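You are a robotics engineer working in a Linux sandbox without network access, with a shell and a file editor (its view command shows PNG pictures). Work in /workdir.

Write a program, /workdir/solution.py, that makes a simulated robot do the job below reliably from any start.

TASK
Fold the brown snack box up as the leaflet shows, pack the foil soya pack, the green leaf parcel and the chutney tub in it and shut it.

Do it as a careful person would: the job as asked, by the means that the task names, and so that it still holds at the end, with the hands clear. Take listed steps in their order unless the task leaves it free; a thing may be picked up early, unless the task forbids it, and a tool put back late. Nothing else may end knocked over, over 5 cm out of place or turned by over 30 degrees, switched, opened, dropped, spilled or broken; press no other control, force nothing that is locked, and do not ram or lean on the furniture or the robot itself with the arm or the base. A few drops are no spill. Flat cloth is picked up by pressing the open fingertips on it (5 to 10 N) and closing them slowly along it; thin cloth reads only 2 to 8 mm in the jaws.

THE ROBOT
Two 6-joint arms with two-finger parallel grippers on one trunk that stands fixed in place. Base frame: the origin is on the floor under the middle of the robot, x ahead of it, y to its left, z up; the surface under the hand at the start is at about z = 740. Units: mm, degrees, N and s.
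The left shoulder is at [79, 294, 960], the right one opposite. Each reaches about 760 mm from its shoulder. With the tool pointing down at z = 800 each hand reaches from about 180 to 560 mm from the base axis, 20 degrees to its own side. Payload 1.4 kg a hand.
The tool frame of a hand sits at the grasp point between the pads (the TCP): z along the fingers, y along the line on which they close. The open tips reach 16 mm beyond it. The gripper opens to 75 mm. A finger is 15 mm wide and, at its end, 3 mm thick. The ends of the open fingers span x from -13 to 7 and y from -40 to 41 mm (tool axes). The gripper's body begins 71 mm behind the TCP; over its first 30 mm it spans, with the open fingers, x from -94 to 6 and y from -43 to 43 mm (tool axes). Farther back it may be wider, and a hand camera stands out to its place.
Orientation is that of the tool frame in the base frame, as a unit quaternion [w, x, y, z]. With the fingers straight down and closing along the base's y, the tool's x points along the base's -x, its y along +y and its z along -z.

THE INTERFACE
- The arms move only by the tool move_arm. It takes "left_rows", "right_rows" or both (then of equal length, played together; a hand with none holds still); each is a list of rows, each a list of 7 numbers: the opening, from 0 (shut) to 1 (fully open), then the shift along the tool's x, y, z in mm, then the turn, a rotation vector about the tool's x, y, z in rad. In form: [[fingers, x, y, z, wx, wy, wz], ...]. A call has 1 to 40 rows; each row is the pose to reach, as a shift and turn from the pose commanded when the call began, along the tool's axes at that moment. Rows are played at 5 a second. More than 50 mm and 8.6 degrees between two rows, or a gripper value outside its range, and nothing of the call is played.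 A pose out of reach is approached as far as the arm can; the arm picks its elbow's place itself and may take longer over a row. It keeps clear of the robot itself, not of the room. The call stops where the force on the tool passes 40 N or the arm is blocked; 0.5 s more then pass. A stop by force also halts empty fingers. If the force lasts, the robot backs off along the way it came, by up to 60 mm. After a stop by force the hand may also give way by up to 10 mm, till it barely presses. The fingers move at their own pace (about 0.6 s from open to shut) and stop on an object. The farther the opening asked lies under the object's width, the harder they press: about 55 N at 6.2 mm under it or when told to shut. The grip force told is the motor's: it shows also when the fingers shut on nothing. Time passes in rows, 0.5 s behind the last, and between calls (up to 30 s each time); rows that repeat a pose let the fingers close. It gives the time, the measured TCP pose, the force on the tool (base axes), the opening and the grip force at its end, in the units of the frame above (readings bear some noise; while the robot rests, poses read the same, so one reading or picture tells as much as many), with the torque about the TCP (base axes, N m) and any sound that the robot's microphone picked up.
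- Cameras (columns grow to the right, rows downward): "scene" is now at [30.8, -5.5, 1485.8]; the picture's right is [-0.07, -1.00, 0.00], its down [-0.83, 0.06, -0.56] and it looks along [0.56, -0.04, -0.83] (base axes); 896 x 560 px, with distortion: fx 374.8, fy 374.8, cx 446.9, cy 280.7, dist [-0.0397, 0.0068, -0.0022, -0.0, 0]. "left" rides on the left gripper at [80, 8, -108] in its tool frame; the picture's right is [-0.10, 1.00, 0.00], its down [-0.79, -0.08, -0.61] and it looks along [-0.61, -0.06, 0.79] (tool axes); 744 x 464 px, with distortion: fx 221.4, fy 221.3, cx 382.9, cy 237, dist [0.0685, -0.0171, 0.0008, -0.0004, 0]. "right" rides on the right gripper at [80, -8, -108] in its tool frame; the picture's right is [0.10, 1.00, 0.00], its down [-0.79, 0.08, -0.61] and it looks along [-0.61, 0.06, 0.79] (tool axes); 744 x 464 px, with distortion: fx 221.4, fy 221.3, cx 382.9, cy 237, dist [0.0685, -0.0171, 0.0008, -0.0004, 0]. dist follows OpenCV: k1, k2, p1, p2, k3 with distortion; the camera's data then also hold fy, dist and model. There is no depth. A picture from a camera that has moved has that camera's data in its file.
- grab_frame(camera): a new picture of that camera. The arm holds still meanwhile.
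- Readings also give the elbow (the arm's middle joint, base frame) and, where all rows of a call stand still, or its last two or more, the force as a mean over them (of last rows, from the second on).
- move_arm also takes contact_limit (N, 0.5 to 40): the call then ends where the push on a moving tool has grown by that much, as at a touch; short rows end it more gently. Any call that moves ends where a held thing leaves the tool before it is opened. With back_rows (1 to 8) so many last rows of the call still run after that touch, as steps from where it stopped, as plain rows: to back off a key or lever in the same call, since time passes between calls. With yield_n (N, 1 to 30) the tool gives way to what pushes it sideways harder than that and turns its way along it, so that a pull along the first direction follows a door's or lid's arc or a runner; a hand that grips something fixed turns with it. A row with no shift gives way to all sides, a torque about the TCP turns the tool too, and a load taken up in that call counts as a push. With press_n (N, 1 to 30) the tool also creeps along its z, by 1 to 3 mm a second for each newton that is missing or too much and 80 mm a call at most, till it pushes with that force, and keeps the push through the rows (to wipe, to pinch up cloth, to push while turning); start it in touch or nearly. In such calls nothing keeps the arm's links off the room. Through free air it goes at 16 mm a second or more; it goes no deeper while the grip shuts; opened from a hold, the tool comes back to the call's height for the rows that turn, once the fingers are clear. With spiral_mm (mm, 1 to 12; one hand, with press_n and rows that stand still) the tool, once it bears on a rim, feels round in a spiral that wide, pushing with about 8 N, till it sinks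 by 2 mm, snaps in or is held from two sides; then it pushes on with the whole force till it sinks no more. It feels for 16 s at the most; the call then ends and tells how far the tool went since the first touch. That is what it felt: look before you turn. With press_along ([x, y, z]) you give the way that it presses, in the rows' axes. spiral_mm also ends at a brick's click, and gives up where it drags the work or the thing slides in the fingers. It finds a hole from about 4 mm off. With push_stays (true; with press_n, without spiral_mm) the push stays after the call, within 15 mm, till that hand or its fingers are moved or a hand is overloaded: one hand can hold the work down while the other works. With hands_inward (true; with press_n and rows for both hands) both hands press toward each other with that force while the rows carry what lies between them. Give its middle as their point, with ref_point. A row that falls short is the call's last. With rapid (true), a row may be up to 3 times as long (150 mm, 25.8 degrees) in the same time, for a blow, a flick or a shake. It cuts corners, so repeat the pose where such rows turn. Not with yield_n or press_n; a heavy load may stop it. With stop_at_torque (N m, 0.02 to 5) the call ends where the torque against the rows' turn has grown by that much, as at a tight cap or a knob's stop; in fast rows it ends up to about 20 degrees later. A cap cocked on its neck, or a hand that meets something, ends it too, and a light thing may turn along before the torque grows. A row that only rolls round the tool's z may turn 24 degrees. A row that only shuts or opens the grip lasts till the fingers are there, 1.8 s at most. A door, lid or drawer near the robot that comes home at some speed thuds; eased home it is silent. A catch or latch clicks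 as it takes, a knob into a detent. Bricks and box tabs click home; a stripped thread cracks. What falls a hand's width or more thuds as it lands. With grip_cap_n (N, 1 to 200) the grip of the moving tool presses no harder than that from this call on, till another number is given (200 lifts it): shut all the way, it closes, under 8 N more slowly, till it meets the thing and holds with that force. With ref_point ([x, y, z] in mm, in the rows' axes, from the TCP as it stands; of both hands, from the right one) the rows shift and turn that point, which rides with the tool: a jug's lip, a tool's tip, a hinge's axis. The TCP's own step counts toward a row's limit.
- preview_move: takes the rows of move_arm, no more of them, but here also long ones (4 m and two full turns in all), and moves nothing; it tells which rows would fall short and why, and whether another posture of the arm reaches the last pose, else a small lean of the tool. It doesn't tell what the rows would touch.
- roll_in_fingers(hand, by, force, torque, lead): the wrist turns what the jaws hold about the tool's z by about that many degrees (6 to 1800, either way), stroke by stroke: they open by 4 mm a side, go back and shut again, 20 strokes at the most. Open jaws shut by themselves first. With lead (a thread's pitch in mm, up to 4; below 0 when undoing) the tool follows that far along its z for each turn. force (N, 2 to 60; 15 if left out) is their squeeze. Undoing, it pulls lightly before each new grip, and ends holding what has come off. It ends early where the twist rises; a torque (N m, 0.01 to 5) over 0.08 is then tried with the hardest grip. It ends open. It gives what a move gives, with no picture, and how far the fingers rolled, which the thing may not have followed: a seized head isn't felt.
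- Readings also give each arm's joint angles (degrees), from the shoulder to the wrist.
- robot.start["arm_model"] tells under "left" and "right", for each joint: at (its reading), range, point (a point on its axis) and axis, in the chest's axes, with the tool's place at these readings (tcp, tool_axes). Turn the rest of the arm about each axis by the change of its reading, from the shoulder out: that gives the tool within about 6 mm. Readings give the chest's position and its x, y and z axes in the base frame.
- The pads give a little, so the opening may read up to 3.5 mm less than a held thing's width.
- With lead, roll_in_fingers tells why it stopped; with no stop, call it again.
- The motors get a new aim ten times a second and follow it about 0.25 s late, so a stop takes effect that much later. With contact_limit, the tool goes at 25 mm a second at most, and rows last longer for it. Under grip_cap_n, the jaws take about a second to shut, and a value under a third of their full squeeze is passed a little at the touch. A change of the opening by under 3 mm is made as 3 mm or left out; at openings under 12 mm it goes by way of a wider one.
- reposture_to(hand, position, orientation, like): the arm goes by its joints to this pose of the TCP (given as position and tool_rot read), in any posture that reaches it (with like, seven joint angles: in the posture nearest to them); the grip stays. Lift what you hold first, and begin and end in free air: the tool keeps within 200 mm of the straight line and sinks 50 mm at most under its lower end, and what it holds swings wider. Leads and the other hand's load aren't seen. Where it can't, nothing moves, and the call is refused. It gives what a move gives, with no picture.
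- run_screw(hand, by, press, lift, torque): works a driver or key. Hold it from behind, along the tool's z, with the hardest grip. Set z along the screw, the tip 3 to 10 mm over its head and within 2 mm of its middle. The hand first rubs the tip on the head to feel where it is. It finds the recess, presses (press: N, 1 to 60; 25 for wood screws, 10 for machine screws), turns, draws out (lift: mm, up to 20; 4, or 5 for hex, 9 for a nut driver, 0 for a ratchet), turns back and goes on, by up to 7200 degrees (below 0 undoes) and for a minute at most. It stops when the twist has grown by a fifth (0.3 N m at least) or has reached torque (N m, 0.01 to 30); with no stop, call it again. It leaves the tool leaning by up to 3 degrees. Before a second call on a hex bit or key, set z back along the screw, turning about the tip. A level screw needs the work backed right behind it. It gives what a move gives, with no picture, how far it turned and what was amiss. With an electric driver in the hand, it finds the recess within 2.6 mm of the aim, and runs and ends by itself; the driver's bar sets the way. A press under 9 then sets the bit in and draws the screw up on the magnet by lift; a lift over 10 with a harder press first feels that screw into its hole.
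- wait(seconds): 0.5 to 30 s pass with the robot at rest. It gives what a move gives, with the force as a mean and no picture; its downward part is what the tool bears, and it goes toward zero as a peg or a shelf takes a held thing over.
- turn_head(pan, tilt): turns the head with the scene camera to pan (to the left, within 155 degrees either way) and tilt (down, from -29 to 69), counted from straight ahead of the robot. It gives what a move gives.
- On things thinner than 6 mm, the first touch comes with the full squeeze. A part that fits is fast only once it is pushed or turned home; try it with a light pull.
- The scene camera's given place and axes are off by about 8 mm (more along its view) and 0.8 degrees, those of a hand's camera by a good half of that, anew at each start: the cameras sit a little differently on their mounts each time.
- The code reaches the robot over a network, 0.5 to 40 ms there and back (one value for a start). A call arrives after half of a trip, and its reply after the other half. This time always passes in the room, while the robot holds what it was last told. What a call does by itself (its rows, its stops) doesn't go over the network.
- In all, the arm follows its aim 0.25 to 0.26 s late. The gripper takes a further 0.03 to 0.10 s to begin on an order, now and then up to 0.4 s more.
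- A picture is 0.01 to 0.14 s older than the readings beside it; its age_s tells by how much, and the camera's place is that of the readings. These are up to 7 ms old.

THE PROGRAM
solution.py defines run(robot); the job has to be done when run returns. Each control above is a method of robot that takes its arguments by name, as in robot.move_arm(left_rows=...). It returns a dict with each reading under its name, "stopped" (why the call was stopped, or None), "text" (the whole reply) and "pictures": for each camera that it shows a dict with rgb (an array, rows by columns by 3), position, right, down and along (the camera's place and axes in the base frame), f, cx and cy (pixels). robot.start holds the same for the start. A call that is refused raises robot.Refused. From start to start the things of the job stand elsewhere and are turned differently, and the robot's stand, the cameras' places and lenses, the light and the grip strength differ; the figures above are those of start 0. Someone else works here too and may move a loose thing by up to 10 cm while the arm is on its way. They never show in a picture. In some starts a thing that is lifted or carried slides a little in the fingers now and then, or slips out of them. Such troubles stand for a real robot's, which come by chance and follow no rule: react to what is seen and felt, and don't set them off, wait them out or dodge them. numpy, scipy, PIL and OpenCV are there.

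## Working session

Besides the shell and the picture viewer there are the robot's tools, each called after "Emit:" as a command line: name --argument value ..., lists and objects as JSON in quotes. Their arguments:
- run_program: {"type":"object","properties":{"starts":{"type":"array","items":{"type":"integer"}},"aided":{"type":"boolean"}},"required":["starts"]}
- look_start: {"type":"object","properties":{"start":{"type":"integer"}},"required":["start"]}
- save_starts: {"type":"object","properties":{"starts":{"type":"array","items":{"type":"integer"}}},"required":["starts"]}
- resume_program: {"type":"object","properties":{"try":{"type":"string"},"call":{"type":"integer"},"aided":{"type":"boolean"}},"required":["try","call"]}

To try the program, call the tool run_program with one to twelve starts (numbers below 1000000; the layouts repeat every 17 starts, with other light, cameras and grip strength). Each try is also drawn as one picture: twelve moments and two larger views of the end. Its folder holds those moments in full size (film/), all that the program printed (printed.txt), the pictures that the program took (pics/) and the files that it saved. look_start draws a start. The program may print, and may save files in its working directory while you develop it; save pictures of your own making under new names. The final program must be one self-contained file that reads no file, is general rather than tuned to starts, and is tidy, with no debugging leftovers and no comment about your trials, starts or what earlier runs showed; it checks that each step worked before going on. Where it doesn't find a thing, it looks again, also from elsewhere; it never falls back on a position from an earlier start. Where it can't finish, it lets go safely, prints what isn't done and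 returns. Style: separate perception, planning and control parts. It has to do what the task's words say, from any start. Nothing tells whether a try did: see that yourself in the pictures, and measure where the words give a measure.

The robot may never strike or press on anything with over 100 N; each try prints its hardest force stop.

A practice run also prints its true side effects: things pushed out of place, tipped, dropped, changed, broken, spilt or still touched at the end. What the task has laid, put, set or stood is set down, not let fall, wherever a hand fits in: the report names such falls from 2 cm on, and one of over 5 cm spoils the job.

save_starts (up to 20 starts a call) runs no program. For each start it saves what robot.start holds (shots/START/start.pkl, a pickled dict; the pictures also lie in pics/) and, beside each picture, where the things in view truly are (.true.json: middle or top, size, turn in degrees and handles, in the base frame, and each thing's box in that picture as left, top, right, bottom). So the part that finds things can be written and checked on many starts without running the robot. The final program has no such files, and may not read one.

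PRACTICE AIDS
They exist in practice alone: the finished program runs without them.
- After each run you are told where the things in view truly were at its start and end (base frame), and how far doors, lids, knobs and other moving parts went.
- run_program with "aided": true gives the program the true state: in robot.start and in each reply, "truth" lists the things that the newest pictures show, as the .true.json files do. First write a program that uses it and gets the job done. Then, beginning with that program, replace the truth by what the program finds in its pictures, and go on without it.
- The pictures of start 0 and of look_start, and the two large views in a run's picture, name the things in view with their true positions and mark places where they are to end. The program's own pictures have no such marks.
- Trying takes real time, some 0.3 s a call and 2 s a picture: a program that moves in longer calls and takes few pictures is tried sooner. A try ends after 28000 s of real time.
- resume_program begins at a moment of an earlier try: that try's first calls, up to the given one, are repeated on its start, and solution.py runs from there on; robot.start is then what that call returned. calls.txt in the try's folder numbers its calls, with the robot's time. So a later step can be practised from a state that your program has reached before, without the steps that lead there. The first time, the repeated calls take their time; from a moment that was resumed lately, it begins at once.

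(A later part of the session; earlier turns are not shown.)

```bash
cd /workdir; cat src/c_planning.py
```

```text
# ======================================================================================
# Planning
# ======================================================================================

FINGERS_DOWN = np.diag([-1.0, 1.0, -1.0])
TIP = np.array([0.0, 0.0, TIP_LENGTH])


def attitude(yaw, lean=0.0, toward=0.0):
    """Fingers down, turned by yaw, with the wrist leaning toward a compass direction.

    At yaw 0 the jaws close along y, the camera is on the -x side and the gripper's body on +x.
    """
    return rotation([-sin(toward), cos(toward), 0], lean) @ rotation(Z, yaw) @ FINGERS_DOWN


class Aim:
    """Where a point of the tool is to be, how the tool stands, its opening and what it exerts there."""

    def __init__(self, place, R, opening=0.0, force=(0, 0, 0), point=TIP, moment=(0, 0, 0)):
        self.place, self.R, self.opening = np.array(place, float), R, opening
        self.force, self.point, self.moment = np.array(force, float), np.array(point, float), np.array(moment, float)

    @property
    def tool(self):
        return Pose(self.place - self.R @ self.point, self.R)

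    def but(self, **changes):
        return Aim(**{**vars(self), **changes})

    def shifted(self, shift, **changes):
        return self.but(place=self.place + shift, **changes)

    def relaxed(self, **changes):
        return self.but(force=(0, 0, 0), moment=(0, 0, 0), **changes)

    def backed(self, distance, **changes):
        return self.relaxed().shifted(-distance * self.R[:, 2], **changes)

    def landing(self):
        """The aims that set the tool down gently and then put this aim's load on."""
        return [self.relaxed().shifted(height * Z) for height in (8, 4, 1.5, 0)] + [self]

    def within(self, frame):
        """This aim, given in a frame, as seen from outside that frame."""
        return Aim(frame(self.place), frame.R @ self.R, self.opening, frame.R @ self.force, self.point,
                   frame.R @ self.moment)

    def toward(self, other, share):
        turn = Pose(R=self.R).step_to(Pose(R=other.R))[3:]
        start = self.tool(other.point)
        return Aim(start + share * (other.place - start), self.R @ rotation(turn, share), other.opening,
                   self.force + share * (other.force - self.force), other.point,
                   self.moment + share * (other.moment - self.moment))


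def lowest_corner(aim):
    """The corner of the fingers' ends that comes down first."""
    return TIP - np.clip(aim.R[2] * 12, -1, 1) * [6, aim.opening / 2 + 2, 0]


def parking(hand):
    return Aim((230, 430 * SIDE[hand], 964), attitude(25 * SIDE[hand]), JAW_SPAN)


def ball_row(start, end, count):
    return np.linspace(np.array(start, float), np.array(end, float), count)


FINGER_BALLS = np.vstack([ball_row([0, 1, 12, 4], [0, 2, -4, 5], 3), ball_row([-1, 4, -14, 7], [-9, 17, -58, 16], 4),
                          ball_row([-11, 2, 3, 3], [-19, 3, -8, 4], 2), ball_row([-27, 4, -20, 6], [-75, 12, -60, 14], 4),
                          [[-42, 16, -58, 15]]])
BODY_BALLS = np.vstack([[[x, y, -86, 19] for x in (-12, -44, -76) for y in (-26, 0, 26)],
                        ball_row([-44, 0, -120, 34], [-44, 0, -180, 34], 3),
                        ball_row([0, 0, -125, 10], [70, 0, -120, 10], 4), [[88, 0, -118, 27]]])
FINGERS = 2 * len(FINGER_BALLS)


def arm_balls(hand, aim):
    """Balls (centre and radius) that cover the fingers, the gripper, its camera and the arm."""
    tool = aim.tool
    finger = FINGER_BALLS + [0, aim.opening / 2, 0, 0]
    balls = np.vstack([finger, finger * [1, -1, 1, 1], BODY_BALLS])
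    balls[:, :3] = tool(balls[:, :3])
    _, (_, shoulder, elbow, knuckle, wrist, _), axes = arm_chain(hand, arm_joints(hand, tool)[0])
    hump = elbow + 55 * unit(np.cross(knuckle - elbow, axes[1]))
    motor = wrist + 45 * unit(np.cross(wrist - knuckle, axes[1]))
    return np.vstack([balls, ball_row([*knuckle, 42], [*motor, 36], 3), ball_row([*hump, 45], [*knuckle, 40], 6),
                      ball_row([*shoulder, 45], [*elbow, 50], 5)])


def load_strain(hand, q, aim):
    """The degrees by which the joints give under an aim's load."""
    levers = arm_jacobian(hand, q, arm_chain(hand, q)[0](aim.point))
    return np.degrees(levers.T @ np.r_[aim.force, aim.moment] / JOINT_STIFFNESS)


def gap_between(first, second):
    return np.min(np.linalg.norm(first[:, None, :3] - second[:, :3], axis=2) - first[:, 3:] - second[:, 3])


def block_gap(balls, pose, half_sizes):
    outside = np.abs(pose.inverse()(balls[:, :3])) - half_sizes
    return np.min(np.linalg.norm(np.maximum(outside, 0), axis=1) + np.minimum(outside.max(1), 0) - balls[:, 3])


def panel_gaps(balls, box, name):
    local = box.placement(name).inverse()(balls[:, :3])
    beside = np.maximum(PANELS[name].beyond_edge(local), 0)
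    return np.hypot(beside, local[:, 2] - CARD / 2) - CARD / 2 - balls[:, 3]


class Room:
    """What an arm has to keep clear of. Clearances are in mm beyond a safe distance."""

    STAND = (Pose((-50, 0, 449)), (200, 700, 449))

    def __init__(self, calibrations, box=None, blocks=(), other_arm=None):
        self.calibrations, self.box, self.blocks, self.other_arm = calibrations, box, list(blocks), other_arm

    def gaps(self, hand, aim, box=None, touching=None):
        """With `touching`, the fingers may be on the table, on flat card and on the named panels."""
        q, margin = self.calibrations[hand].unbent_joints(aim.tool)
        gaps = {"reach": 2 * (margin - 4)}
        if margin < -1:
            return {"reach": gaps["reach"] - 100}
        balls = arm_balls(hand, aim)
        body = balls if touching is None else balls[FINGERS:]
        gaps["stand"] = block_gap(balls[:-5], *self.STAND) - 18
        gaps["table"] = np.min(body[:, 2] - body[:, 3]) - TABLE_Z - CARD
        gaps["things"] = min((block_gap(balls, *block) for block in self.blocks), default=np.inf)
        if aim.force.any():
            command = arm_chain(hand, q + 1.1 * load_strain(hand, q, aim))[0]
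            gaps["command"] = min(3 * arm_joints(hand, command)[1],
                                  block_gap(arm_balls(hand, Aim(command(TIP), command.R))[:-5], *self.STAND) - 18)
        if self.other_arm is not None:
            gaps["other arm"] = gap_between(balls, self.other_arm) - 25
        box = box or self.box
        for name in box.raised if box else ():
            distances = panel_gaps(balls, box, name)
            gaps[name] = distances[-len(body):].min()
            if touching is not None and name not in touching:
                gaps[name] = min(gaps[name], 3 * distances[:FINGERS].min() + 8)
        return gaps

    def clearance(self, *step):
        return min(self.gaps(*step).values())

    def best(self, options, wanted=12.0):
        """Of (cost, hand, steps, result), the result with the most room for its cost.

        Each step holds the arguments of `clearance` after the hand. Gives None if nothing fits.
        """
        best = (-np.inf, None)
        for cost, hand, steps, result in sorted(options, key=lambda option: option[0]):
            room = wanted
            for step in steps:
                if room < 0 or room - cost <= best[0]:
                    break
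                room = min(room, self.clearance(hand, *step))
            if room >= 0 and room - cost > best[0]:
                best = (room - cost, result)
        return best[1]


def plan_swing(hand, start, end):
    """A path on which all joints turn evenly, lifted where it would sag below a straight line."""
    first, last = arm_joints(hand, start.tool)[0], arm_joints(hand, end.tool)[0]
    count = 2 + int(np.max(np.abs(last - first) / [5, 5, 6, 8, 8, 8]))
    path = []
    for share in np.arange(1, count) / count:
        tool = arm_chain(hand, first + share * (last - first))[0]
        sag = max(0, (1 - share) * start.tool.p[2] + share * end.tool.p[2] - tool.p[2])
        path.append(Aim(tool(TIP) + sag * Z, tool.R, end.opening))
    return path + [end]


def plan_transit(hand, start, end, room):
    """A free path between two aims: direct, or by way of a pose that is higher up or farther out."""
    needed = min(room.clearance(hand, start), room.clearance(hand, end), 15) - 8
    direct = plan_swing(hand, start, end)
    generator, best = np.random.default_rng(0), (-np.inf, None)
    for attempt in range(120):
        path = direct
        if attempt:
            spread = min(1.0, 0.3 + attempt / 30)
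            ways = [direct[len(direct) // 2]] if attempt % 2 else [start.relaxed(opening=end.opening), end]
            ways = [way.shifted(spread * generator.uniform([-60, -90, 0], [110, 90, 130])) for way in ways]
            ways = [way.but(R=rotation(Y, -spread * generator.uniform(0, 30)) @ way.R) for way in ways]
            if min(room.clearance(hand, way) for way in ways) < needed:
                continue
            path = [aim for a, b in zip([start] + ways, ways + [end]) for aim in plan_swing(hand, a, b)]
        gap = np.inf
        for aim in path:
            gap = min(gap, room.clearance(hand, aim))
            if gap <= best[0]:
                break
        if gap >= needed:
            return path
        if gap > best[0]:
            best = (gap, path)
    if best[0] < min(needed, 0) - 4:
        raise Failed(f"there is no free way for the {hand} hand")
    return best[1]


class Grip:
    """A way for a hand to stand across a crease: jaws closing across it, wrist tilted along it."""

    def __init__(self, hand, name, yaw, tilt, along):
        self.hand, self.name, self.yaw, self.tilt, self.along = hand, name, yaw, tilt, along
        self.inner = np.sign(yaw)  # the side of the tool on which the inner finger is
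        self.cost = abs(wrap(tilt, 90)) / 6 + abs(along) / 20

    def aim(self, box, place, angle, opening, force=(0, 0, 0), point=TIP, moment=0.0):
        """An aim in the crease's frame, with the jaws' faces parallel to a panel at `angle`."""
        R = rotation(Y, 90 - angle) @ rotation(X, self.tilt) @ attitude(self.yaw)
        return Aim((place[0], 0, place[1]), R, opening, force, point, -moment * Y).within(box.crease(self.name, self.along))

    def tip(self, offset=0.0):
        """The lowest corner of the fingers' ends, `offset` toward the inner finger."""
        return np.array([6.0 * np.sign(self.tilt * self.yaw), self.inner * offset, TIP_LENGTH])

    def pinch(self, box, angle, radius, opening=0.0, press=0.0, moment=0.0):
        place = (radius * cos(angle), CARD / 2 + radius * sin(angle))
        return self.aim(box, place, angle, opening, moment=moment).but(force=-press * Z)


def grips(name, hands=HANDS, tilts=(0,), alongs=(0,)):
    return [Grip(hand, name, yaw, tilt, along) for hand in hands for yaw in (90, -90) for tilt in tilts
            for along in alongs]


def plan_views(hand, blank, count, allowed):
    """Varied poses from which a hand's camera sees much of the flat blank's outline."""
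    outline = blank(outline_samples(12.0)[0])
    generator, views = np.random.default_rng(0), []
    for _ in range(4000):
        place = generator.uniform([250, -330, 810], [580, 330, 900])
        aim = Aim(place, attitude(*generator.uniform([-170, 0, 0], [170, 50, 360])), JAW_SPAN)
        q, margin = arm_joints(hand, aim.tool)
        sight = unit(aim.tool.inverse()(outline) - [80, 0, -108])
        seen = (sight @ [-0.61, 0, 0.79] > 0.62) & (sight @ [0.79, 0, 0.61] > -0.1) & (sight[:, 0] < 0.08)
        if margin > 12 and seen.mean() > 0.5 and np.linalg.norm(place - blank([0, -40, 0])) < 330 and allowed(hand, aim):
            views.append((q, aim))
    chosen = views[:1]
    while len(chosen) < min(count, len(views)):
        chosen.append(max(views, key=lambda view: min(np.linalg.norm((view[0] - q) * [3, 1, 1, 1, 1.5, 0.5])
                                                      for q, _ in chosen)))
    return [aim for _, aim in sorted(chosen, key=lambda view: -view[0][5])]
```

```bash
cd /workdir; cat src/d_control.py
```

```text
# ======================================================================================
# Control
# ======================================================================================

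class Stopped(Failed):
    """A move ended before its last row."""


class Slipped(Stopped):
    """A move ended because what was held left the fingers."""


def read_pose(reply, hand):
    w, x, y, z = reply[hand + "_tool_rot"]
    return Pose(reply[hand + "_position"], Rotation.from_quat([x, y, z, w]).as_matrix())


class Arm:
    """Turns aims into commands for one soft arm, allowing for its calibration, friction and load."""

    GIVE = np.array([0.06, 0.06, 0.06, 0.1, 0.1, 0.1])  # bending that the motors do not read

    def __init__(self, hand, reply):
        self.hand = hand
        self.calibration = ArmCalibration(hand)
        self.command = read_pose(reply, hand)
        self.friction = np.array([0.2, 0.6, 0.5, 0.35, 0.35, 0.3])  # degrees by which each joint trails
        self.drift, self.trim = np.zeros(6), np.zeros(3)
        self.read(reply)
        self.aim = Aim(self.command(TIP), self.command.R, self.width)

    def read(self, reply):
        self.q = arm_joints(self.hand, read_pose(reply, self.hand))[0]
        self.width = float(reply[self.hand + "_gripper_width"])
        self.force = np.array(reply[self.hand + "_ft_force"], float)

    @property
    def strain(self):
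        """How far each joint is held back from its command by something other than friction."""
        strain = arm_joints(self.hand, self.command)[0] - self.q
        return strain - np.clip(strain, -self.friction, self.friction)

    @property
    def pose(self):
        return self.calibration.true_pose(self.q - self.GIVE * self.strain)

    def push(self, point=TIP):
        """The force that the tool exerts at a point of its own, from the strain of the joints."""
        weights = 1 / (self.friction * JOINT_STIFFNESS)
        levers = arm_jacobian(self.hand, self.q, arm_chain(self.hand, self.q)[0](point))[:3].T
        torques = np.radians(self.strain) * JOINT_STIFFNESS
        return np.linalg.lstsq(levers * weights[:, None], torques * weights, rcond=None)[0]

    def commands(self, path):
        """The poses to command so that the tool follows a path of aims."""
        poses, before = [], self.calibration.joints_for(self.aim.tool)
        for aim in path:
            q = self.calibration.joints_for(aim.tool)
            self.drift = np.clip(self.drift + (q - before) / 0.3, -1, 1)
            strain = load_strain(self.hand, q, aim)
            poses.append(arm_chain(self.hand, q + strain * (1 + self.GIVE) + self.drift * self.friction)[0].shifted(self.trim))
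            before, self.aim = q, aim
        return poses

    def rows(self, commands):
        steps = [(opening, self.command.step_to(pose)) for pose, opening in commands]
        self.command = commands[-1][0]
        return [[float(np.clip(opening / JAW_SPAN, 0, 1)), *step[:3].tolist(), *np.radians(step[3:]).tolist()]
                for opening, step in steps]

    def miss(self):
        """The shift that would bring the aimed point of the tool to its place."""
        return self.aim.place - self.pose(self.aim.point)

    def unloaded(self):
        """The aim that leaves the tool where it is, exerting nothing."""
        self.aim, self.trim = self.aim.shifted(self.trim), np.zeros(3)
        return self.aim.relaxed(place=self.pose(self.aim.point), R=self.pose.R)

    def rest_where_it_is(self):
        self.drift, self.trim = np.zeros(6), np.zeros(3)
        self.aim = Aim(self.pose(TIP), self.pose.R, self.aim.opening)

    def learn_friction(self):
        """After a move through free air, the joints trail by their friction alone."""
        trail = arm_joints(self.hand, self.command)[0] - self.q
        self.friction = np.clip(self.friction + 0.15 * self.drift * (trail - self.drift * self.friction), 0.1, 1.5)


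class Arms:
    """Moves both arms through aims."""

    def __init__(self, robot):
        self.robot = robot
        self.arm = {hand: Arm(hand, robot.start) for hand in HANDS}
        self.heard = []

    def __getitem__(self, hand):
        return self.arm[hand]

    def note(self, reply):
        for arm in self.arm.values():
            arm.read(reply)
        self.heard += [str(value) for key, value in reply.items() if "sound" in key or "heard" in key]
        return reply

    def jump(self, hand, aim):
        """Go by the joints through free air; this also sets the command anew."""
        arm = self[hand]
        arm.trim = np.zeros(3)
        pose = arm_chain(hand, arm.calibration.joints_for(aim.tool))[0]
        x, y, z, w = Rotation.from_matrix(pose.R).as_quat().tolist()
        self.note(self.robot.reposture_to(hand=hand, position=pose.p.tolist(), orientation=[w, x, y, z]))
        arm.command, arm.aim = pose, aim.but(opening=arm.aim.opening)

    def play(self, paths, carrying=False, **options):
        """Play paths of aims. Card that shifts in the jaws ends a call; unless `carrying`, the rest follows."""
        todo = [dict(zip(paths, step)) for step in zip(*(
            zip(self[hand].commands(path), [aim.opening for aim in path]) for hand, path in paths.items()))]
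        interruptions = 0
        while todo:
            todo = self.in_short_rows(todo)
            rows = {hand + "_rows": self[hand].rows([step[hand] for step in todo[:40]]) for hand in todo[0]}
            reply = self.note(self.robot.move_arm(**rows, **options))
            trouble = reply["stopped"] or next((key for key in reply if "out of reach" in key), None)
            if not trouble:
                todo = todo[40:]
                continue
            loaded = {hand: (arm.command, arm.aim.opening) for hand, arm in self.arm.items() if arm.aim.force.any()}
            for hand, arm in self.arm.items():  # a stop takes the load off both arms
                arm.command = read_pose(reply, hand)
            slipped, row = "left the tool" in trouble, re.search(r"row (\d+)", trouble)
            interruptions += 1
            if carrying or not slipped or interruptions > 4:
                for arm in self.arm.values():
                    arm.rest_where_it_is()
                raise (Slipped if slipped else Stopped)(trouble)
            todo = [{**loaded, **step} for step in todo[min(int(row[1]) if row else 40, len(todo)) - 1:]]

    def in_short_rows(self, steps):
        """Steps (a pose and an opening for each hand), split where one would be too long for a row."""
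        rows, before = [], {hand: (self[hand].command, None) for hand in steps[0]}
        for step in steps:
            changes = {hand: before[hand][0].step_to(pose) for hand, (pose, _) in step.items()}
            parts = 1 + int(max(max(np.linalg.norm(c[:3]) / 47, np.linalg.norm(c[3:]) / 8.2) for c in changes.values()))
            rows += [{hand: (before[hand][0].nudged(changes[hand] * (part + 1) / parts), step[hand][1]) for hand in step}
                     for part in range(parts)]
            before = step
        return rows

    def move(self, routes, step=25.0, turn=6.0, hold=0, **options):
        """Lead each hand through its list of aims; the hands reach their n-th aims together."""
        paths = {hand: [self[hand].aim] for hand in routes}
        for leg in zip(*routes.values()):
            pairs = [(paths[hand][-1], aim) for hand, aim in zip(routes, leg)]
            count = 1
            for start, end in pairs:
                change = start.tool.step_to(end.tool)
                load = np.linalg.norm((end.force - start.force) / [2.5, 2.5, 6])
                count = max(count, np.linalg.norm(change[:3]) / step + load, np.linalg.norm(change[3:]) / turn + load)
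            count = int(np.ceil(count))
            for path, (start, end) in zip(paths.values(), pairs):
                path += [start.toward(end, (k + 1) / count) for k in range(count)]
        self.play({hand: path[1:] + path[-1:] * hold for hand, path in paths.items()}, **options)

    def go(self, hand, *aims, **options):
        self.move({hand: aims}, **options)

    def settle(self, *hands, along=np.eye(3), tolerance=1.5, limit=12):
        """Work off what is left between the aims and the true places, in directions that are free."""
        along = np.atleast_2d(along)
        for _ in range(5):
            misses = {hand: along @ self[hand].miss() for hand in hands}
            if np.max(np.abs(list(misses.values()))) < tolerance:
                break
            for hand, miss in misses.items():
                self[hand].trim = np.clip(self[hand].trim + 0.7 * miss @ along, -limit, limit)
            self.play({hand: [self[hand].aim] for hand in hands})

    def picture(self, camera):
        return Picture(self.robot.grab_frame(camera=camera)["pictures"][camera])
```

```bash
cd /workdir; cat src/e_job.py
```

```text
# ======================================================================================
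# The job
# ======================================================================================

class Job:
    def __init__(self, robot):
        self.arms = Arms(robot)
        self.scene = None
        self.box = None
        self.blocks = []

    def room(self, hand=None, keep_clear=None):
        if hand:
            other = HANDS[hand == "left"]
            keep_clear = arm_balls(other, self.arms[other].aim)
        return Room({h: self.arms[h].calibration for h in HANDS}, self.box, self.blocks, keep_clear)

    def allowed(self, hand, aim):
        return self.room(hand).clearance(hand, aim) > 15

    def reach(self, hand, aim):
        arm = self.arms[hand]
        arm.trim = np.zeros(3)
        self.arms.play({hand: plan_transit(hand, arm.aim, aim, self.room(hand))})

    def park(self, *hands):
        for hand in hands:
            if np.linalg.norm(self.arms[hand].aim.place - parking(hand).place) > 1:
                self.reach(hand, parking(hand))
                self.arms.jump(hand, parking(hand))

    def find_blank(self):
        picture = self.arms.picture("scene")
        camera = self.scene or picture.given
        self.box = Box(match_blank(picture, camera))
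        found = locate_camera(picture, self.box.pose.inverse() @ camera, (8, 8, 8, 0.8, 0.8, 1.5), (10, 6, 4, 2, 2))
        self.scene = self.box.pose @ found[0]

    def calibrate(self, hand, count):
        arm = self.arms[hand]
        shots = []
        for aim in plan_views(hand, self.box.pose, count, self.allowed):
            self.reach(hand, aim)
            arm.learn_friction()
            shots.append((arm.q, self.arms.picture(hand)))
        self.reach(hand, parking(hand))
        calibration = arm.calibration
        calibration.mount = locate_mount([picture for _, picture in shots],
                                         arm_chain(hand, shots[0][0])[0].inverse() @ shots[0][1].given)
        calibration.views = []
        for q, picture in shots:
            found = locate_camera(picture, self.box.pose.inverse() @ calibration.camera(q))
            if found:
                calibration.add_view(q, self.box.pose @ found[0], found[1])

    def pry(self, name, hands=HANDS):
        """Lift a panel by its edge: one fingertip holds its parent down, the other pad carries the edge."""
        panel, box = PANELS[name], self.box
        rest, length = box.angles[name], panel.length
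        inset = min(68 - length * cos(rest), 30)

        def straddle(grip, press, opening=JAW_SPAN):
            return grip.aim(box, (opening / 2 + 1.5 - inset, CARD / 2), 87.5, opening, (0, 0, -press), grip.tip())

        def leaned(grip, lean, opening):
            return grip.aim(box, (-inset, CARD), 90 + lean, opening, (0, 0, -29), grip.tip(opening / 2 + 1.5))

        options = [(grip.cost * 2 + (45 - lean) * 1.5, grip.hand,
                    [(straddle(grip, 0), None, [name]), (straddle(grip, 0).backed(60), None, [name]),
                     (leaned(grip, lean, JAW_SPAN).backed(40), None, [name]), (leaned(grip, lean, 55), None, [name])],
                    (grip, lean))
                   for grip in grips(name, hands, (0, -12, 12, -24, 24), (0, -35, 35)) for lean in (45, 40, 35, 30, 24)]
        grip, lean = self.room().best(options)
        say('pry', gs(grip), lean)
        hand, arm, crease = grip.hand, self.arms[grip.hand], box.crease(name)
        self.park(HANDS[hand == "left"])
        self.reach(hand, straddle(grip, 0).backed(length * sin(rest) + 22))
        self.arms.settle(hand, along=crease.R[:, 0])
        self.arms.go(hand, *straddle(grip, 28).landing(), step=14)
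        width = inset - 1.5 + length * cos(rest)
        self.arms.go(hand, straddle(grip, 28, width).but(opening=0), hold=3, grip_cap_n=16 if rest < 8 else 12)
        route = []
        for step in np.linspace(0, lean, 5)[1:]:
            rise = min(0.9, sin(rest) + inset / length * sin(step))
            route.append(leaned(grip, step, inset * cos(step) + length * np.sqrt(1 - rise**2) - 3).but(opening=0))
        with suppress(Slipped):
            self.arms.go(hand, *route, turn=4, step=8)
        tr('pried', arm.width, crease.R.T @ arm.miss())
        eased = arm.aim.but(place=arm.pose(grip.tip(arm.width / 2 + 1.5)), point=grip.tip(arm.width / 2 + 1.5), force=-7 * Z)
        free = eased.relaxed(point=grip.tip(JAW_SPAN / 2 + 1.5), opening=JAW_SPAN)
        with suppress(Slipped):
            self.arms.go(hand, eased, step=14)
        self.arms.go(hand, free.shifted(4 * Z), free.backed(40).shifted(15 * Z), step=14)
        self.look()

    def crease_over(self, name, hands=HANDS, inset=46):
        box = self.box

        def stroke(grip, lean, opening, push=0):
            return grip.aim(box, (-inset, CARD), 90 + lean, opening, (-push, 0, -27), grip.tip(opening / 2 + 1.5))

        options = [(grip.cost * 2 + (45 - lean) / 3, grip.hand,
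                    [(stroke(grip, 0, JAW_SPAN), None, [name]), (stroke(grip, 0, JAW_SPAN).backed(70), None, [name]),
                     (stroke(grip, lean, 45, 4), None, [name]), (stroke(grip, lean, 10), None, [name])], (grip, lean))
                   for grip in grips(name, hands, (0, -12, 12, -24, 24), (0, -35, 35)) for lean in (45, 38, 32)]
        grip, lean = self.room().best(options)
        say('over', gs(grip), lean)
        hand, arm, crease = grip.hand, self.arms[grip.hand], box.crease(name)
        self.park(HANDS[hand == "left"])
        self.reach(hand, stroke(grip, 0, JAW_SPAN).backed(72))
        self.arms.settle(hand, along=crease.R[:, 0])
        self.arms.go(hand, *stroke(grip, 0, JAW_SPAN).landing(), step=14, grip_cap_n=25)
        self.arms.go(hand, *[stroke(grip, share * lean, JAW_SPAN - 22 * share, 3 * share) for share in np.linspace(0, 1, 8)[1:]])
        tr('leaned', arm.width, crease.R.T @ arm.miss())
        self.arms.go(hand, *[stroke(grip, lean, opening, min(5, opening / 6)) for opening in (46, 39, 32, 25, 18, 12, 7)])
        tr('over', arm.width, crease.R.T @ arm.miss())
        back = [stroke(grip, lean, opening).relaxed().shifted(5 * Z) for opening in (20, 35, 50, 65)]
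        with suppress(Slipped):
            self.arms.go(hand, arm.aim.but(force=-12 * Z))
        self.arms.go(hand, *back, stroke(grip, 10, JAW_SPAN).backed(8), stroke(grip, 10, JAW_SPAN).backed(72))
        self.look()

    def pinch_plan(self, name, hands, peaks, radius, tilts, alongs, slack, room):
        box, rest = self.box, self.box.angles[name]
        touching = [name] + [n for n in PANELS if PANELS[n].parent == name]
        options = []
        for grip in grips(name, hands, tilts, alongs):
            for peak in peaks:
                for lead in slack:
                    start, leave = rest + lead, 0.56 * peak
                    steps = [(grip.pinch(box, angle, radius), box.folded({name: angle}), touching)
                             for angle in np.linspace(peak, start, 5)]
                    steps += [(grip.pinch(box, angle, radius, 50).backed(55), box.folded({name: at}), touching)
                              for angle, at in ((start, rest), (leave, leave))]
                    options.append((grip.cost + (peaks[0] - peak) * 1.5 + lead / 5, grip.hand, steps, (grip, start, peak)))
        return room.best(options)

    def pinch_fold(self, plan, radius, press, moment, seconds):
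        grip, start, peak = plan
        say('pinch', gs(grip), start, peak)
        hand, box, name = grip.hand, self.box, grip.name
        opening = min(JAW_SPAN, 30 + 2 * PANELS[name].length * sin(start - box.angles[name]))
        self.reach(hand, grip.pinch(box, start, radius, opening).backed(55))
        self.arms.go(hand, grip.pinch(box, start, radius, opening), step=12)
        self.arms.settle(hand, tolerance=2.5)
        self.arms.go(hand, grip.pinch(box, start, radius), hold=5, grip_cap_n=40)
        tr('gripped', self.arms[hand].width)
        self.arms.go(hand, *[grip.pinch(box, angle, radius, 0, press, moment * (angle - start) / (peak - start))
                             for angle in np.linspace(start, peak, 9)[1:]])
        tr('peak', self.arms[hand].miss(), self.arms[hand].force)
        if seconds:
            self.arms.robot.wait(seconds=seconds)
        leave = 0.56 * peak
        self.arms.go(hand, *[grip.pinch(box, leave + share * (peak - leave), radius, 0, press * share, moment * share)
                             for share in (0.75, 0.5, 0.25, 0)])
        free = grip.pinch(box, leave, radius, 30)
        self.arms.go(hand, free, free, free.backed(55), step=14)
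        self.look()

    def raise_side(self, name):
        for _ in range(6):
            plan = self.box.angles[name] > 22 and self.pinch_plan(
                name, HANDS, (155, 150, 145, 140, 130), 24, range(-45, 46, 15), (0, -35, 35), (8, 20), self.room())
            if plan:
                self.park(HANDS[plan[0].hand == "left"])
                return self.pinch_fold(plan, 24, 9, 0.3, 6)
            self.pry(name)

    def hold(self, hand, spots, press, keep_clear=None):
        options = []
        for rank, (u, v) in enumerate(spots):
            for lean in (25, 10, 40):
                for swing in (25, 0, 50, -25):
                    for roll in (180, 90, -90):
                        heading = SIDE[hand] * (90 + swing)
                        aim = Aim(self.box.pose((u, v, CARD)), attitude(heading + roll, lean, heading), 14, -press * Z)
                        aim = aim.but(point=lowest_corner(aim))
                        options.append((3 * rank + abs(lean - 25) / 5 + abs(swing - 20) / 20 + 3 * (roll != 180), hand,
                                        [(at, None, ()) for at in (aim, aim.relaxed().shifted(70 * Z))], aim))
        aim = self.room(keep_clear=keep_clear).best(options, 20)
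        self.reach(hand, aim.relaxed().shifted(70 * Z))
        self.arms.go(hand, *aim.landing(), step=16)

    def let_go(self, *hands):
        here = {hand: self.arms[hand].unloaded() for hand in hands}
        self.arms.move({hand: [aim, aim.shifted(70 * Z)] for hand, aim in here.items()}, step=14)

    def fold_ears(self, end):
        hand, holder = HANDS if end == "front" else HANDS[::-1]
        self.park(hand)
        self.hold(holder, [(0, -230), (0, -280)] if end == "front" else [(0, 175), (0, 120)], 12)
        for name in (f"left {end} ear", f"right {end} ear"):
            down = -np.sign(self.box.crease(name).R[2, 1])
            tilts = [down * tilt for tilt in (90, 75, 60)]
            plan = self.pinch_plan(name, [hand], (162, 155, 145, 135), 40, tilts, (-8 * down,), (0, 20), self.room(hand))
            self.pinch_fold(plan, 40, 3, 0.1, 12 if end == "front" else 0)
        self.let_go(holder)

    def roll_plan(self, grip):
        box, rest = self.box, self.box.angles
        frame = box.crease("front wall", grip.along).inverse()

        def pushing(wall, top, inner, radius, angle, opening, push, pull):
            face = frame @ box.folded({"front wall": wall, "wall top": top, "inner wall": inner}).placement("inner wall")
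            place = face((0, INNER_V + radius, 0))[::2]
            return grip.aim(box, place, angle, opening, face.R @ [0, pull, push], grip.tip(opening / 2 + 2))

        wall, top, inner = rest["front wall"], rest["wall top"], rest["inner wall"]
        edge = frame(box.corners("inner wall"))[:, 0].max()
        route = [grip.aim(box, (edge + out, 0), 48, 0, (0, 0, -1.5), grip.tip(-3)) for out in (14, -4)]
        for share in np.linspace(0, 1, 8)[1:]:
            load = min(2.5 * share, 1)
            route.append(pushing(wall + share * (90 - wall), top + 12 * load, inner + 18 * load, max(30, 46 - 32 * share),
                                 45 + 35 * share, 0, 2.5 * load, 0))
        route += [pushing(90, 15, 60, 30, 85, 35, 5, 1), pushing(88, 18, 85, 32, 85, 70, 6, 1), pushing(88, 20, 115, 34, 88, 70, 8, 3)]
        return route

    def roll_front_wall(self):
        names = ["front wall", "wall top", "inner wall"]
        options = []
        for grip in grips("front wall", ["left"], (0, -15, 15), (0, 35, -35)):
            route = self.roll_plan(grip)
            options.append((grip.cost, "left", [(aim, None, names) for aim in route], (grip, route)))
        grip, route = self.room().best(options)
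        say('roll', gs(grip))
        self.park("left")
        self.hold("right", [(0, -30), (0, -50)], 25, np.vstack([arm_balls("left", aim) for aim in route]))
        self.arms.go("left", self.arms["left"].aim.but(opening=0), grip_cap_n=200)
        self.reach("left", route[0].relaxed().shifted(40 * Z))
        self.arms.settle("left")
        tr('ready', self.arms["left"].width)
        self.arms.go("left", *route[0].landing(), step=10)
        C = self.box.crease("front wall")
        holding = self.arms["right"].aim
        for aim in route[1:]:
            self.arms.move({"left": [aim], "right": [holding.but(force=holding.force - 0.6 * aim.force * [1, 1, 0])]}, step=10)
            tr('roll', C.inverse()(aim.place), C.R.T @ self.arms["left"].miss(), C.R.T @ self.arms["left"].push(aim.point))
        mark('rolled')
        for opening, reach, height, press in ((45, 26, 32, 4), (30, 22, 28, 4), (18, 13, 26, 3), (0, 5, 26, 2)):
            aim = grip.aim(self.box, (-reach, height), 90, opening, (0, 0, -press), grip.tip(opening / 2))
            self.arms.move({"left": [aim], "right": [holding]}, hold=2, grip_cap_n=60)
            tr('squeeze', self.arms["left"].width, C.R.T @ self.arms["left"].miss())
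        mark('squeezed')
        for cap in (12, 18):
            self.arms.go("left", aim.but(opening=18), hold=3)
            tr('eased', self.arms["left"].width, C.R.T @ self.arms["left"].miss())
            for press in (12, 22, 32):
                self.arms.go("left", aim.but(force=-press * Z), hold=3, grip_cap_n=cap)
                tr('drag', cap, press, self.arms["left"].width, C.R.T @ self.arms["left"].miss(), self.arms["left"].force)
        self.look()

    def move_box(self, goal):
        box, options = self.box, []
        stations = [Box(box.pose.nudged(share * box.pose.step_to(goal)), box.angles) for share in np.linspace(0, 1, 4)]
        for name in ("left side", "right side"):
            angle = box.angles[name]
            if angle > 50:
                for grip in grips(name, HANDS, (0, -20, 20, -40, 40), (0, -45, 45)):
                    steps = [(grip.pinch(at, angle, 24, 30).backed(up), at, [name]) for at in stations for up in (0, 55)]
                    options.append((grip.cost, grip.hand, steps, grip))
        grip = self.room().best(options)
        say('move', gs(grip))
        hand, angle = grip.hand, box.angles[grip.name]
        self.park(HANDS[hand == "left"])
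        self.reach(hand, grip.pinch(box, angle, 24, 30).backed(55))
        self.arms.go(hand, grip.pinch(box, angle, 24, 30), step=12)
        self.arms.go(hand, grip.pinch(box, angle, 24), hold=5, grip_cap_n=40)
        free = grip.pinch(stations[-1], angle, 24, 30)
        self.arms.go(hand, *[grip.pinch(at, angle, 24) for at in stations[1:] + stations[-1:]], step=14, turn=3)
        self.arms.go(hand, free, free, free.backed(55), step=14)
        self.look()
```

```bash
cd /workdir/dev; for f in dbg.py build.py dry.py fake.py S.py L x8.py x9.py; do echo "#### $f"; cat $f; done
```

```text
#### dbg.py


import pickle,base64,zlib,traceback,time
np.set_printoptions(precision=1,suppress=True,linewidth=200)
SH={'right side':'RS','left side':'LS','right front ear':'RFE','left front ear':'LFE','right back ear':'RBE','left back ear':'LBE','front wall':'FW','wall top':'WT','inner wall':'IW','back wall':'BW','lid':'LID','right lid wing':'RW','left lid wing':'LW','lid flap':'FL'}
class Spy:
    def __init__(s,r,n=0):
        s.r=r;s.start=r.start;s.Refused=r.Refused;s.n=n;s.T={};s.fresh={};s.log=[];s.job=None;s.see(r.start);s.f=open('log.txt','w')
    def see(s,r):
        for t in r.get('truth',[]):
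            k=t['name'].replace('brown snack box ','');k=SH.get(k,k);s.T[k]=t;s.fresh[k]=s.n
    def __getattr__(s,k):
        def f(**kw):
            r=getattr(s.r,k)(**kw);s.n+=1;s.see(r)
            for a,v in r.items():
                if not a.startswith(('left_','right_','chest','head','left joints','right joints')) and a not in('text','t','truth','pictures','stops so far') and not a.startswith('stopped in') and v: say('!',a,v)
            s.log.append((s.n,k,{a:v for a,v in r.items() if a not in('pictures','text')}))
            return r
        return f
def say(*a,quiet=False):
    t=' '.join(f'{x:.1f}' if isinstance(x,float) else str(x) for x in (SPY.n,)+a)
    print(t,file=SPY.f,flush=True)
def ang(k): return SPY.T[k]['now'] if k in SPY.T else float('nan')
def angs(*ks): return ' '.join(f"{k}={ang(k):.0f}{'' if SPY.fresh.get(k)==SPY.n else '?'}" for k in (ks or SH.values()) if ks or abs(ang(k))>.9)
LAST={}
def changed():
    o=[]
    for k in SH.values():
        if k in SPY.T and abs(ang(k)-LAST.get(k,0))>1.5: LAST[k]=ang(k);o.append(f'{k}={ang(k):.0f}')
    return ' '.join(o)
def gs(g): return f'{g.hand} {g.name} y{g.yaw} t{g.tilt:.0f} a{g.along:.0f}'
def tbox():
    b=SPY.T['brown snack box'];return on_table(*b['centre'][:2],b['yaw']+180)
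def tr(*a):
    b=SPY.T.get('brown snack box');P=b and getattr(SPY.job,'G',Pose())@tbox();say(*a,b and '@(%d,%d,%d,%d,t%d)'%(*P.p[:2],b['centre'][2],P.yaw,b['tilt']),changed())
def enc(o):
    if isinstance(o,Spy): return ('@spy',)
    if isinstance(o,np.ndarray): return o
    if type(o).__name__ in globals() and hasattr(o,'__dict__'): return ('@obj',type(o).__name__,enc(vars(o)))
    if isinstance(o,dict): return {k:enc(v) for k,v in o.items()}
    if type(o) in(list,tuple): return type(o)(enc(v) for v in o)
    return o
def dec(o):
    if type(o) is tuple and o and isinstance(o[0],str):
        if o[0]=='@spy': return SPY
        if o[0]=='@obj': x=object.__new__(globals()[o[1]]);x.__dict__.update(dec(o[2]));return x
    if isinstance(o,dict): return {k:dec(v) for k,v in o.items()}
    if type(o) in(list,tuple): return type(o)(dec(v) for v in o)
    return o
def mark(name):
    pickle.dump((SPY.n,enc(SPY.job),SPY.T),open(f'state_{name}.pkl','wb'));say('mark',name)
KEY={k.replace('lid ',''):v for k,v in SH.items()}
def tB(job): return Box(job.G@tbox(),{k:ang(v) for k,v in KEY.items() if v in SPY.T})
def record(job,cams=('scene','left','right')):
    V=[]
    for c in cams:
        p=SPY.grab_frame(camera=c)['pictures'][c]
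        V.append((c,p,enc(job.scene if c=='scene' else job.arms[c].calibration.camera(job.arms[c].q))))
    pickle.dump(dict(views=V,true=enc(tB(job)),fresh={k:SPY.n-v for k,v in SPY.fresh.items()},prior=enc(job.box),aims={h:enc(job.arms[h].aim) for h in HANDS}),open(f'look_{SPY.n:04d}.pkl','wb'))
def true_items(job):
    job.blocks=job.blocks[:1]+[(job.G@Pose(t['centre'],rotation(Z,t['yaw'])),np.array(t['size'])/2+3) for k,t in SPY.T.items() if k in('foil soya pack','green leaf parcel','chutney tub')]
def true_look(job,*a,**k):
    record(job,['scene']+[h for h in HANDS if abs(job.arms[h].aim.place[1])!=430]);job.box=tB(job);true_items(job);tr('look')
def run(robot):
    global SPY
    if STATE:
        n,j,T=pickle.loads(zlib.decompress(base64.b64decode(STATE)));SPY=Spy(robot,n);SPY.T={**T,**SPY.T};job=dec(j)
    else: SPY=Spy(robot);job=Job(SPY)
    SPY.job=job
    try: experiment(job)
    except Exception as e: say(repr(e),[f'{f.name}:{f.line[:60]}' for f in traceback.extract_tb(e.__traceback__)[1:6]])
    pickle.dump(SPY.log,open('log.pkl','wb'));tr('end');mark('end')
#### build.py
import sys,glob,base64,zlib,pickle,os
# build.py experiment.py [try mark]
os.chdir('/workdir')
s=''.join(open(f).read() for f in sorted(glob.glob('src/?_*.py')))
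if len(sys.argv)>1:
    st=None
    if len(sys.argv)>2:
        d=glob.glob(f'runs/{sys.argv[2]}*')[0];b=open(f'{d}/state_{sys.argv[3]}.pkl','rb').read();st=base64.b64encode(zlib.compress(b));print(d,'call',pickle.loads(b)[0])
    s+=open('dev/dbg.py').read()+f'\nSTATE={st!r}\n'+''.join(open('dev/'+f).read() for f in sys.argv[1].split(','))
compile(s,'solution.py','exec');open('solution.py','w').write(s)
#### dry.py
# dry run of the built solution.py against a kinematic dummy; truth stays as it is, with overrides from argv
import sys,os;os.chdir('/tmp')
exec(compile(open('/workdir/solution.py').read(),'/workdir/solution.py','exec'))
n,j,T=pickle.loads(zlib.decompress(base64.b64decode(STATE)));SPY=None;j=dec(j)
class Dummy:
    class Refused(Exception): pass
    def __init__(s): s.P={h:j.arms[h].command for h in HANDS};s.W={h:j.arms[h].width for h in HANDS};s.start=s.rep();s.rows=0
    def rep(s):
        r={'stopped':None}
        for h in HANDS:
            x,y,z,w=Rotation.from_matrix(s.P[h].R).as_quat();r.update({h+'_position':s.P[h].p,h+'_tool_rot':[w,x,y,z],h+'_gripper_width':s.W[h],h+'_ft_force':[0,0,0]})
        return r
    def move_arm(s,**k):
        for h in HANDS:
            if h+'_rows' in k: r=np.array(k[h+'_rows'][-1]);s.P[h]=s.P[h].nudged(np.r_[r[1:4],np.degrees(r[4:])]);s.W[h]=r[0]*75
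        return s.rep()
    def reposture_to(s,hand,position,orientation): w,x,y,z=orientation;s.P[hand]=Pose(position,Rotation.from_quat([x,y,z,w]).as_matrix());return s.rep()
    def wait(s,**k): return s.rep()
    def grab_frame(s,camera): return {**s.rep(),'pictures':{camera:None}}
OV=[dict((a.split('=')[0],float(a.split('=')[1])) for a in g.split(',') if a) for g in sys.argv[1:]]
def look(job,*a,**k):
    for k,v in (OV.pop(0) if OV else {}).items(): SPY.T[k]['now']=v
    job.box=Box(job.box.pose,_tB(job).angles)
_tB=tB
def tB(job): return Box(job.box.pose,_tB(job).angles)
Job.look=look;tr=lambda *a:None
run(Dummy());print(open('log.txt').read())
#### fake.py
import sys,pickle,json,runpy,io,contextlib
from lib0 import *
from scipy.spatial.distance import cdist
def seg(a,b,r0,r1,n): return [list(np.array(a)*(1-t)+np.array(b)*t)+[r0*(1-t)+r1*t] for t in np.linspace(0,1,n)]
def spheres(h,p,R,g):
    S=[];w=37.5*g
    for s in(-1,1):
        S+=seg([0,s*(w+1.5),12],[-8,s*(w+15),-58],5,16,7)+seg([-20,s*(w+5),-12],[-75,s*(w+12),-60],6,15,5)+[[-42,s*(w+14),-58,16]]
    for x in(-12,-44,-76):
        for y in(-26,0,26): S.append([x,y,-86,19])
    S+=seg([-44,0,-120],[-44,0,-180],34,34,3)+seg([0,0,-125],[70,0,-120],10,10,4)+[[88,0,-118,24]]
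    S=np.array(S,float); S[:,:3]=p+S[:,:3]@R.T
    s=1 if h=='left' else -1
    q,_=ik(h,p,R); az=np.radians(-s*q[0]); er=np.array([np.cos(az),np.sin(az),0])
    dirn=lambda a: er*np.sin(np.radians(a))+Z*np.cos(np.radians(a))
    sh=np.array([60,300*s,960])+20*er; el=sh+264*dirn(q[1]); J=el+252.2*dirn(q[1]+q[2]-13.77); W=J+74*dirn(q[1:4].sum())
    A=seg(J,W+45*dirn(q[1:4].sum()-90),42,36,3)+seg(el+55*dirn(q[1]+q[2]-90),J,45,40,6)+seg(sh,el,45,50,5)
    return np.vstack([S,A])
def clear(L,Rr):
    a,b=spheres('left',*L),spheres('right',*Rr)
    return (cdist(a[:,:3],b[:,:3])-a[:,3:]-b[:,3]).min()
def plate(h,p,R,g):
    a=spheres(h,p,R,g)[:-5]
    d=np.hypot(np.maximum(a[:,0]-150,0),np.maximum(np.abs(a[:,2]-888)-10,0))-a[:,3]
    return d.min()
class Fake:
    class Refused(Exception): pass
    def __init__(s,n):
        s.start=pickle.load(open(f'/workdir/shots/{n}/start.pkl','rb'))
        s.start['truth']=json.load(open(f'/workdir/shots/{n}/pics/000_scene.true.json'))['things']
        s.c={h:(np.array(s.start[h+'_position']),q2R(s.start[h+'_tool_rot']),1) for h in('left','right')}; s.n=0
    def rd(s):
        s.n+=1
        d=dict(s.start)
        for h,(p,R,g) in s.c.items(): d[h+'_position']=list(p); d[h+'_tool_rot']=R2q(R); d[h+'_gripper_width']=75*g
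        return d
    def chk(s,L):
        m=np.array([[ik('left',*c['left'][:2])[1],ik('right',*c['right'][:2])[1],clear(c['left'],c['right']),min(plate(h,*c[h]) for h in c)] for c in L]).min(0)
        if min(m[:2])<3 or min(m[2:])<12:
            import traceback
            ln=[f.line for f in traceback.extract_stack() if f.name=='run'][-1]
            print('call',s.n+1,'ikL,ikR,clear,plate',m,ln[:110],file=sys.stderr)
    def reposture_to(s,hand,position,orientation,**k):
        s.c[hand]=(np.array(position),q2R(orientation),s.c[hand][2]); s.chk([s.c]); return s.rd()
    def move_arm(s,left_rows=None,right_rows=None,**k):
        L=[]
        for i in range(len(left_rows or right_rows)):
            c=dict(s.c)
            for h,rows in(('left',left_rows),('right',right_rows)):
                if rows:
                    p,R,g=s.c[h]; r=np.array(rows[i]); c[h]=(p+R@r[1:4],R@Rot.from_rotvec(r[4:]).as_matrix(),r[0])
            L.append(c)
        s.chk(L); s.c=L[-1]; return s.rd()
    def wait(s,**k): return s.rd()
    def grab_frame(s,**k): return s.rd()
    def turn_head(s,**k): return s.rd()
if __name__=='__main__':
    f=Fake(int(sys.argv[1]))
    with contextlib.redirect_stdout(io.StringIO()):
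        runpy.run_path('/workdir/solution.py')['run'](f)
    print('calls',f.n)
#### S.py
import glob,pickle,json,sys,time
exec(compile(''.join(open(f).read() for f in sorted(glob.glob('/workdir/src/?_*.py'))),'/workdir/solution.py','exec'))
from PIL import Image
np.set_printoptions(precision=1,suppress=True,linewidth=200)
def loadpic(path):
    c=json.load(open(path+'.json'));c['rgb']=np.array(Image.open(path+'.png').convert('RGB'));return Picture(c)
def dec(o):
    if type(o) is tuple and o and isinstance(o[0],str):
        if o[0]=='@spy': return None
        if o[0]=='@obj': x=object.__new__(globals()[o[1]]);x.__dict__.update(dec(o[2]));return x
    if isinstance(o,dict): return {k:dec(v) for k,v in o.items()}
    if type(o) in(list,tuple): return type(o)(dec(v) for v in o)
    return o
def state(run,name): return dec(pickle.load(open(glob.glob(f'/workdir/runs/{run}*/state_{name}.pkl')[0],'rb'))[1])
def why(R,*step,n=2): return ' '.join(f'{k}:{v:.0f}' for k,v in sorted(R.gaps(*step).items(),key=lambda kv:kv[1])[:n])
#### L
#!/bin/bash
d=$(ls -d /workdir/runs/* | sort | tail -1); echo $d; cat $d/log.txt
#### x8.py
Job.look=true_look
def plan(job,grip):
    box=job.box;frame = box.crease("front wall", grip.along).inverse()
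    def pushing(wall, top, inner, radius, angle, opening, push, pull):
        face = frame @ box.folded({"front wall": wall, "wall top": top, "inner wall": inner}).placement("inner wall")
        place = face((0, INNER_V + radius, 0))[::2]
        return grip.aim(box, place, angle, opening, face.R @ [0, pull, push], grip.tip(opening / 2 + 2))
    route = [grip.aim(box, (111 + out, 2), 48, 0, (0, 0, 0), grip.tip(-3)) for out in (10, -14)]
    for share in np.linspace(0, 1, 8)[1:]:
        route.append(pushing(share*90, 10, 8, max(28, 40 - 24 * share),45 + 35 * share, 0, 3, 0))
    route += [pushing(90, 35, 15, 28, 85, 20, 7, 1),pushing(90, 60, 15, 28, 85, 35, 7, 1), pushing(88, 88, 15, 30, 85, 70, 7, 1), pushing(88, 90, 45, 32, 88, 70, 9, 3)]
    return route
def experiment(job):
    self=job;A=job.arms;true_items(job);box=job.box
    grip=Grip('left','front wall',-90,-15,30);route=plan(job,grip)
    name='left side';angle=box.angles[name]
    keep=np.vstack([arm_balls("left", aim) for aim in route])
    g=job.room(keep_clear=keep).best([(g.cost,'right',[(g.pinch(box,angle,24,30,press).backed(up) if up else g.pinch(box,angle,24,30,press),None,[name]) for up,press in((0,20),(55,0))],g) for g in grips(name,['right'],(0,-20,20,-40,40),(0,-45,45))])
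    say(gs(g))
    A.go('left',A['left'].aim.but(opening=0),grip_cap_n=200)
    job.reach('left',route[0].shifted(40*Z));A.go('left',route[0],step=12);A.settle('left')
    job.reach('right',g.pinch(box,angle,24,30).backed(55));A.go('right',g.pinch(box,angle,24,30),step=12);A.settle('right')
    A.go('right',g.pinch(box,angle,24),hold=5,grip_cap_n=50)
    A.go('right',g.pinch(box,angle-8,24).shifted(32*Z),step=10);tr('lifted',SPY.T['IW']['centre']);record(job)
    A.go('left',route[1],step=8);tr('under')
    holding=g.pinch(box,90,24,0,20,0.1)
    A.move({'left':[route[2]],'right':[g.pinch(box,90,24)]},step=8);A.go('right',holding);tr('down');mark('down')
    C = self.box.crease("front wall")
    for aim in route[2:]:
        self.arms.move({"left": [aim], "right": [holding.but(force=holding.force - 0.6 * aim.force * [1, 1, 0])]}, step=10)
        tr('roll', C.inverse()(aim.place), C.R.T @ self.arms["left"].miss(), C.R.T @ self.arms["left"].push(aim.point))
    mark('rolled')
    for opening, reach, height, press in ((45, 28, 30, 6), (30, 22, 26, 6), (18, 13, 24, 6), (0, 5, 24, 8)):
        aim = grip.aim(self.box, (-reach, height), 90, opening, (0, 0, -press), grip.tip(opening / 2))
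        self.arms.move({"left": [aim], "right": [holding]}, hold=2, grip_cap_n=40)
        tr('squeeze', self.arms["left"].width, C.R.T @ self.arms["left"].miss())
    mark('squeezed');record(job)
    A.go('left',aim.relaxed(opening=30),hold=4);tr('opened')
#### x9.py
Job.look=true_look
def lock(box,tilt,turn,opening,height,push,press,along=10):
    R=rotation(X,-tilt)@attitude(-90-turn)
    inner=np.array([6,-opening/2,16.]);outer=np.array([0,opening/2,16.])
    down=-press*Z
    return Aim((-8.5,along,height),R,opening,push*X+down,inner,np.cross(R@(outer-inner),down)/1000).within(box.crease('front wall'))
def route(box):
    return [lock(box,25,0,30,22,4,0,20),lock(box,30,0,60,28,6,0),lock(box,32,30,75,29,8,0),lock(box,32,60,75,30,10,0),lock(box,32,81,70,30,12,0),lock(box,30,81,62,30,14,0),lock(box,30,81,62,26,14,2)]
def experiment(job):
    self=job;A=job.arms;job.box=box=tB(job);C=box.crease('front wall')
    a=A['right'].unloaded().but(opening=30);A.go('right',a,a,a,a.backed(60),step=14)
    job.hold('right',[(0,-50),(0,-65)],28,np.vstack([arm_balls("left", aim) for aim in route(box)]));tr('held');mark('held')
    job.box=box=tB(job);C=box.crease('front wall')
    holding=A['right'].aim
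    for aim in route(box):
        self.arms.move({"left": [aim], "right": [holding.but(force=holding.force - 0.6 * aim.force * [1, 1, 0])]}, step=10)
        tr('turn', C.R.T @ self.arms["left"].miss(),ang('FW'),ang('WT'),ang('IW'))
    mark('turned');record(job)
    for p in (8,14,20,26,31):
        A.go('left',lock(box,30,81,62,26,14,p),hold=3);tr('press',p,C.R.T @ self.arms["left"].miss(),A['left'].force,ang('FW'),ang('WT'),ang('IW'))
    record(job);mark('pressed')
    A.go('left',lock(box,30,81,60,30,5,0));A.move({'left':[lock(box,30,81,60,36,0,0).shifted(C.R@[-20,0,0])],'right':[holding]},step=10);tr('off')
```

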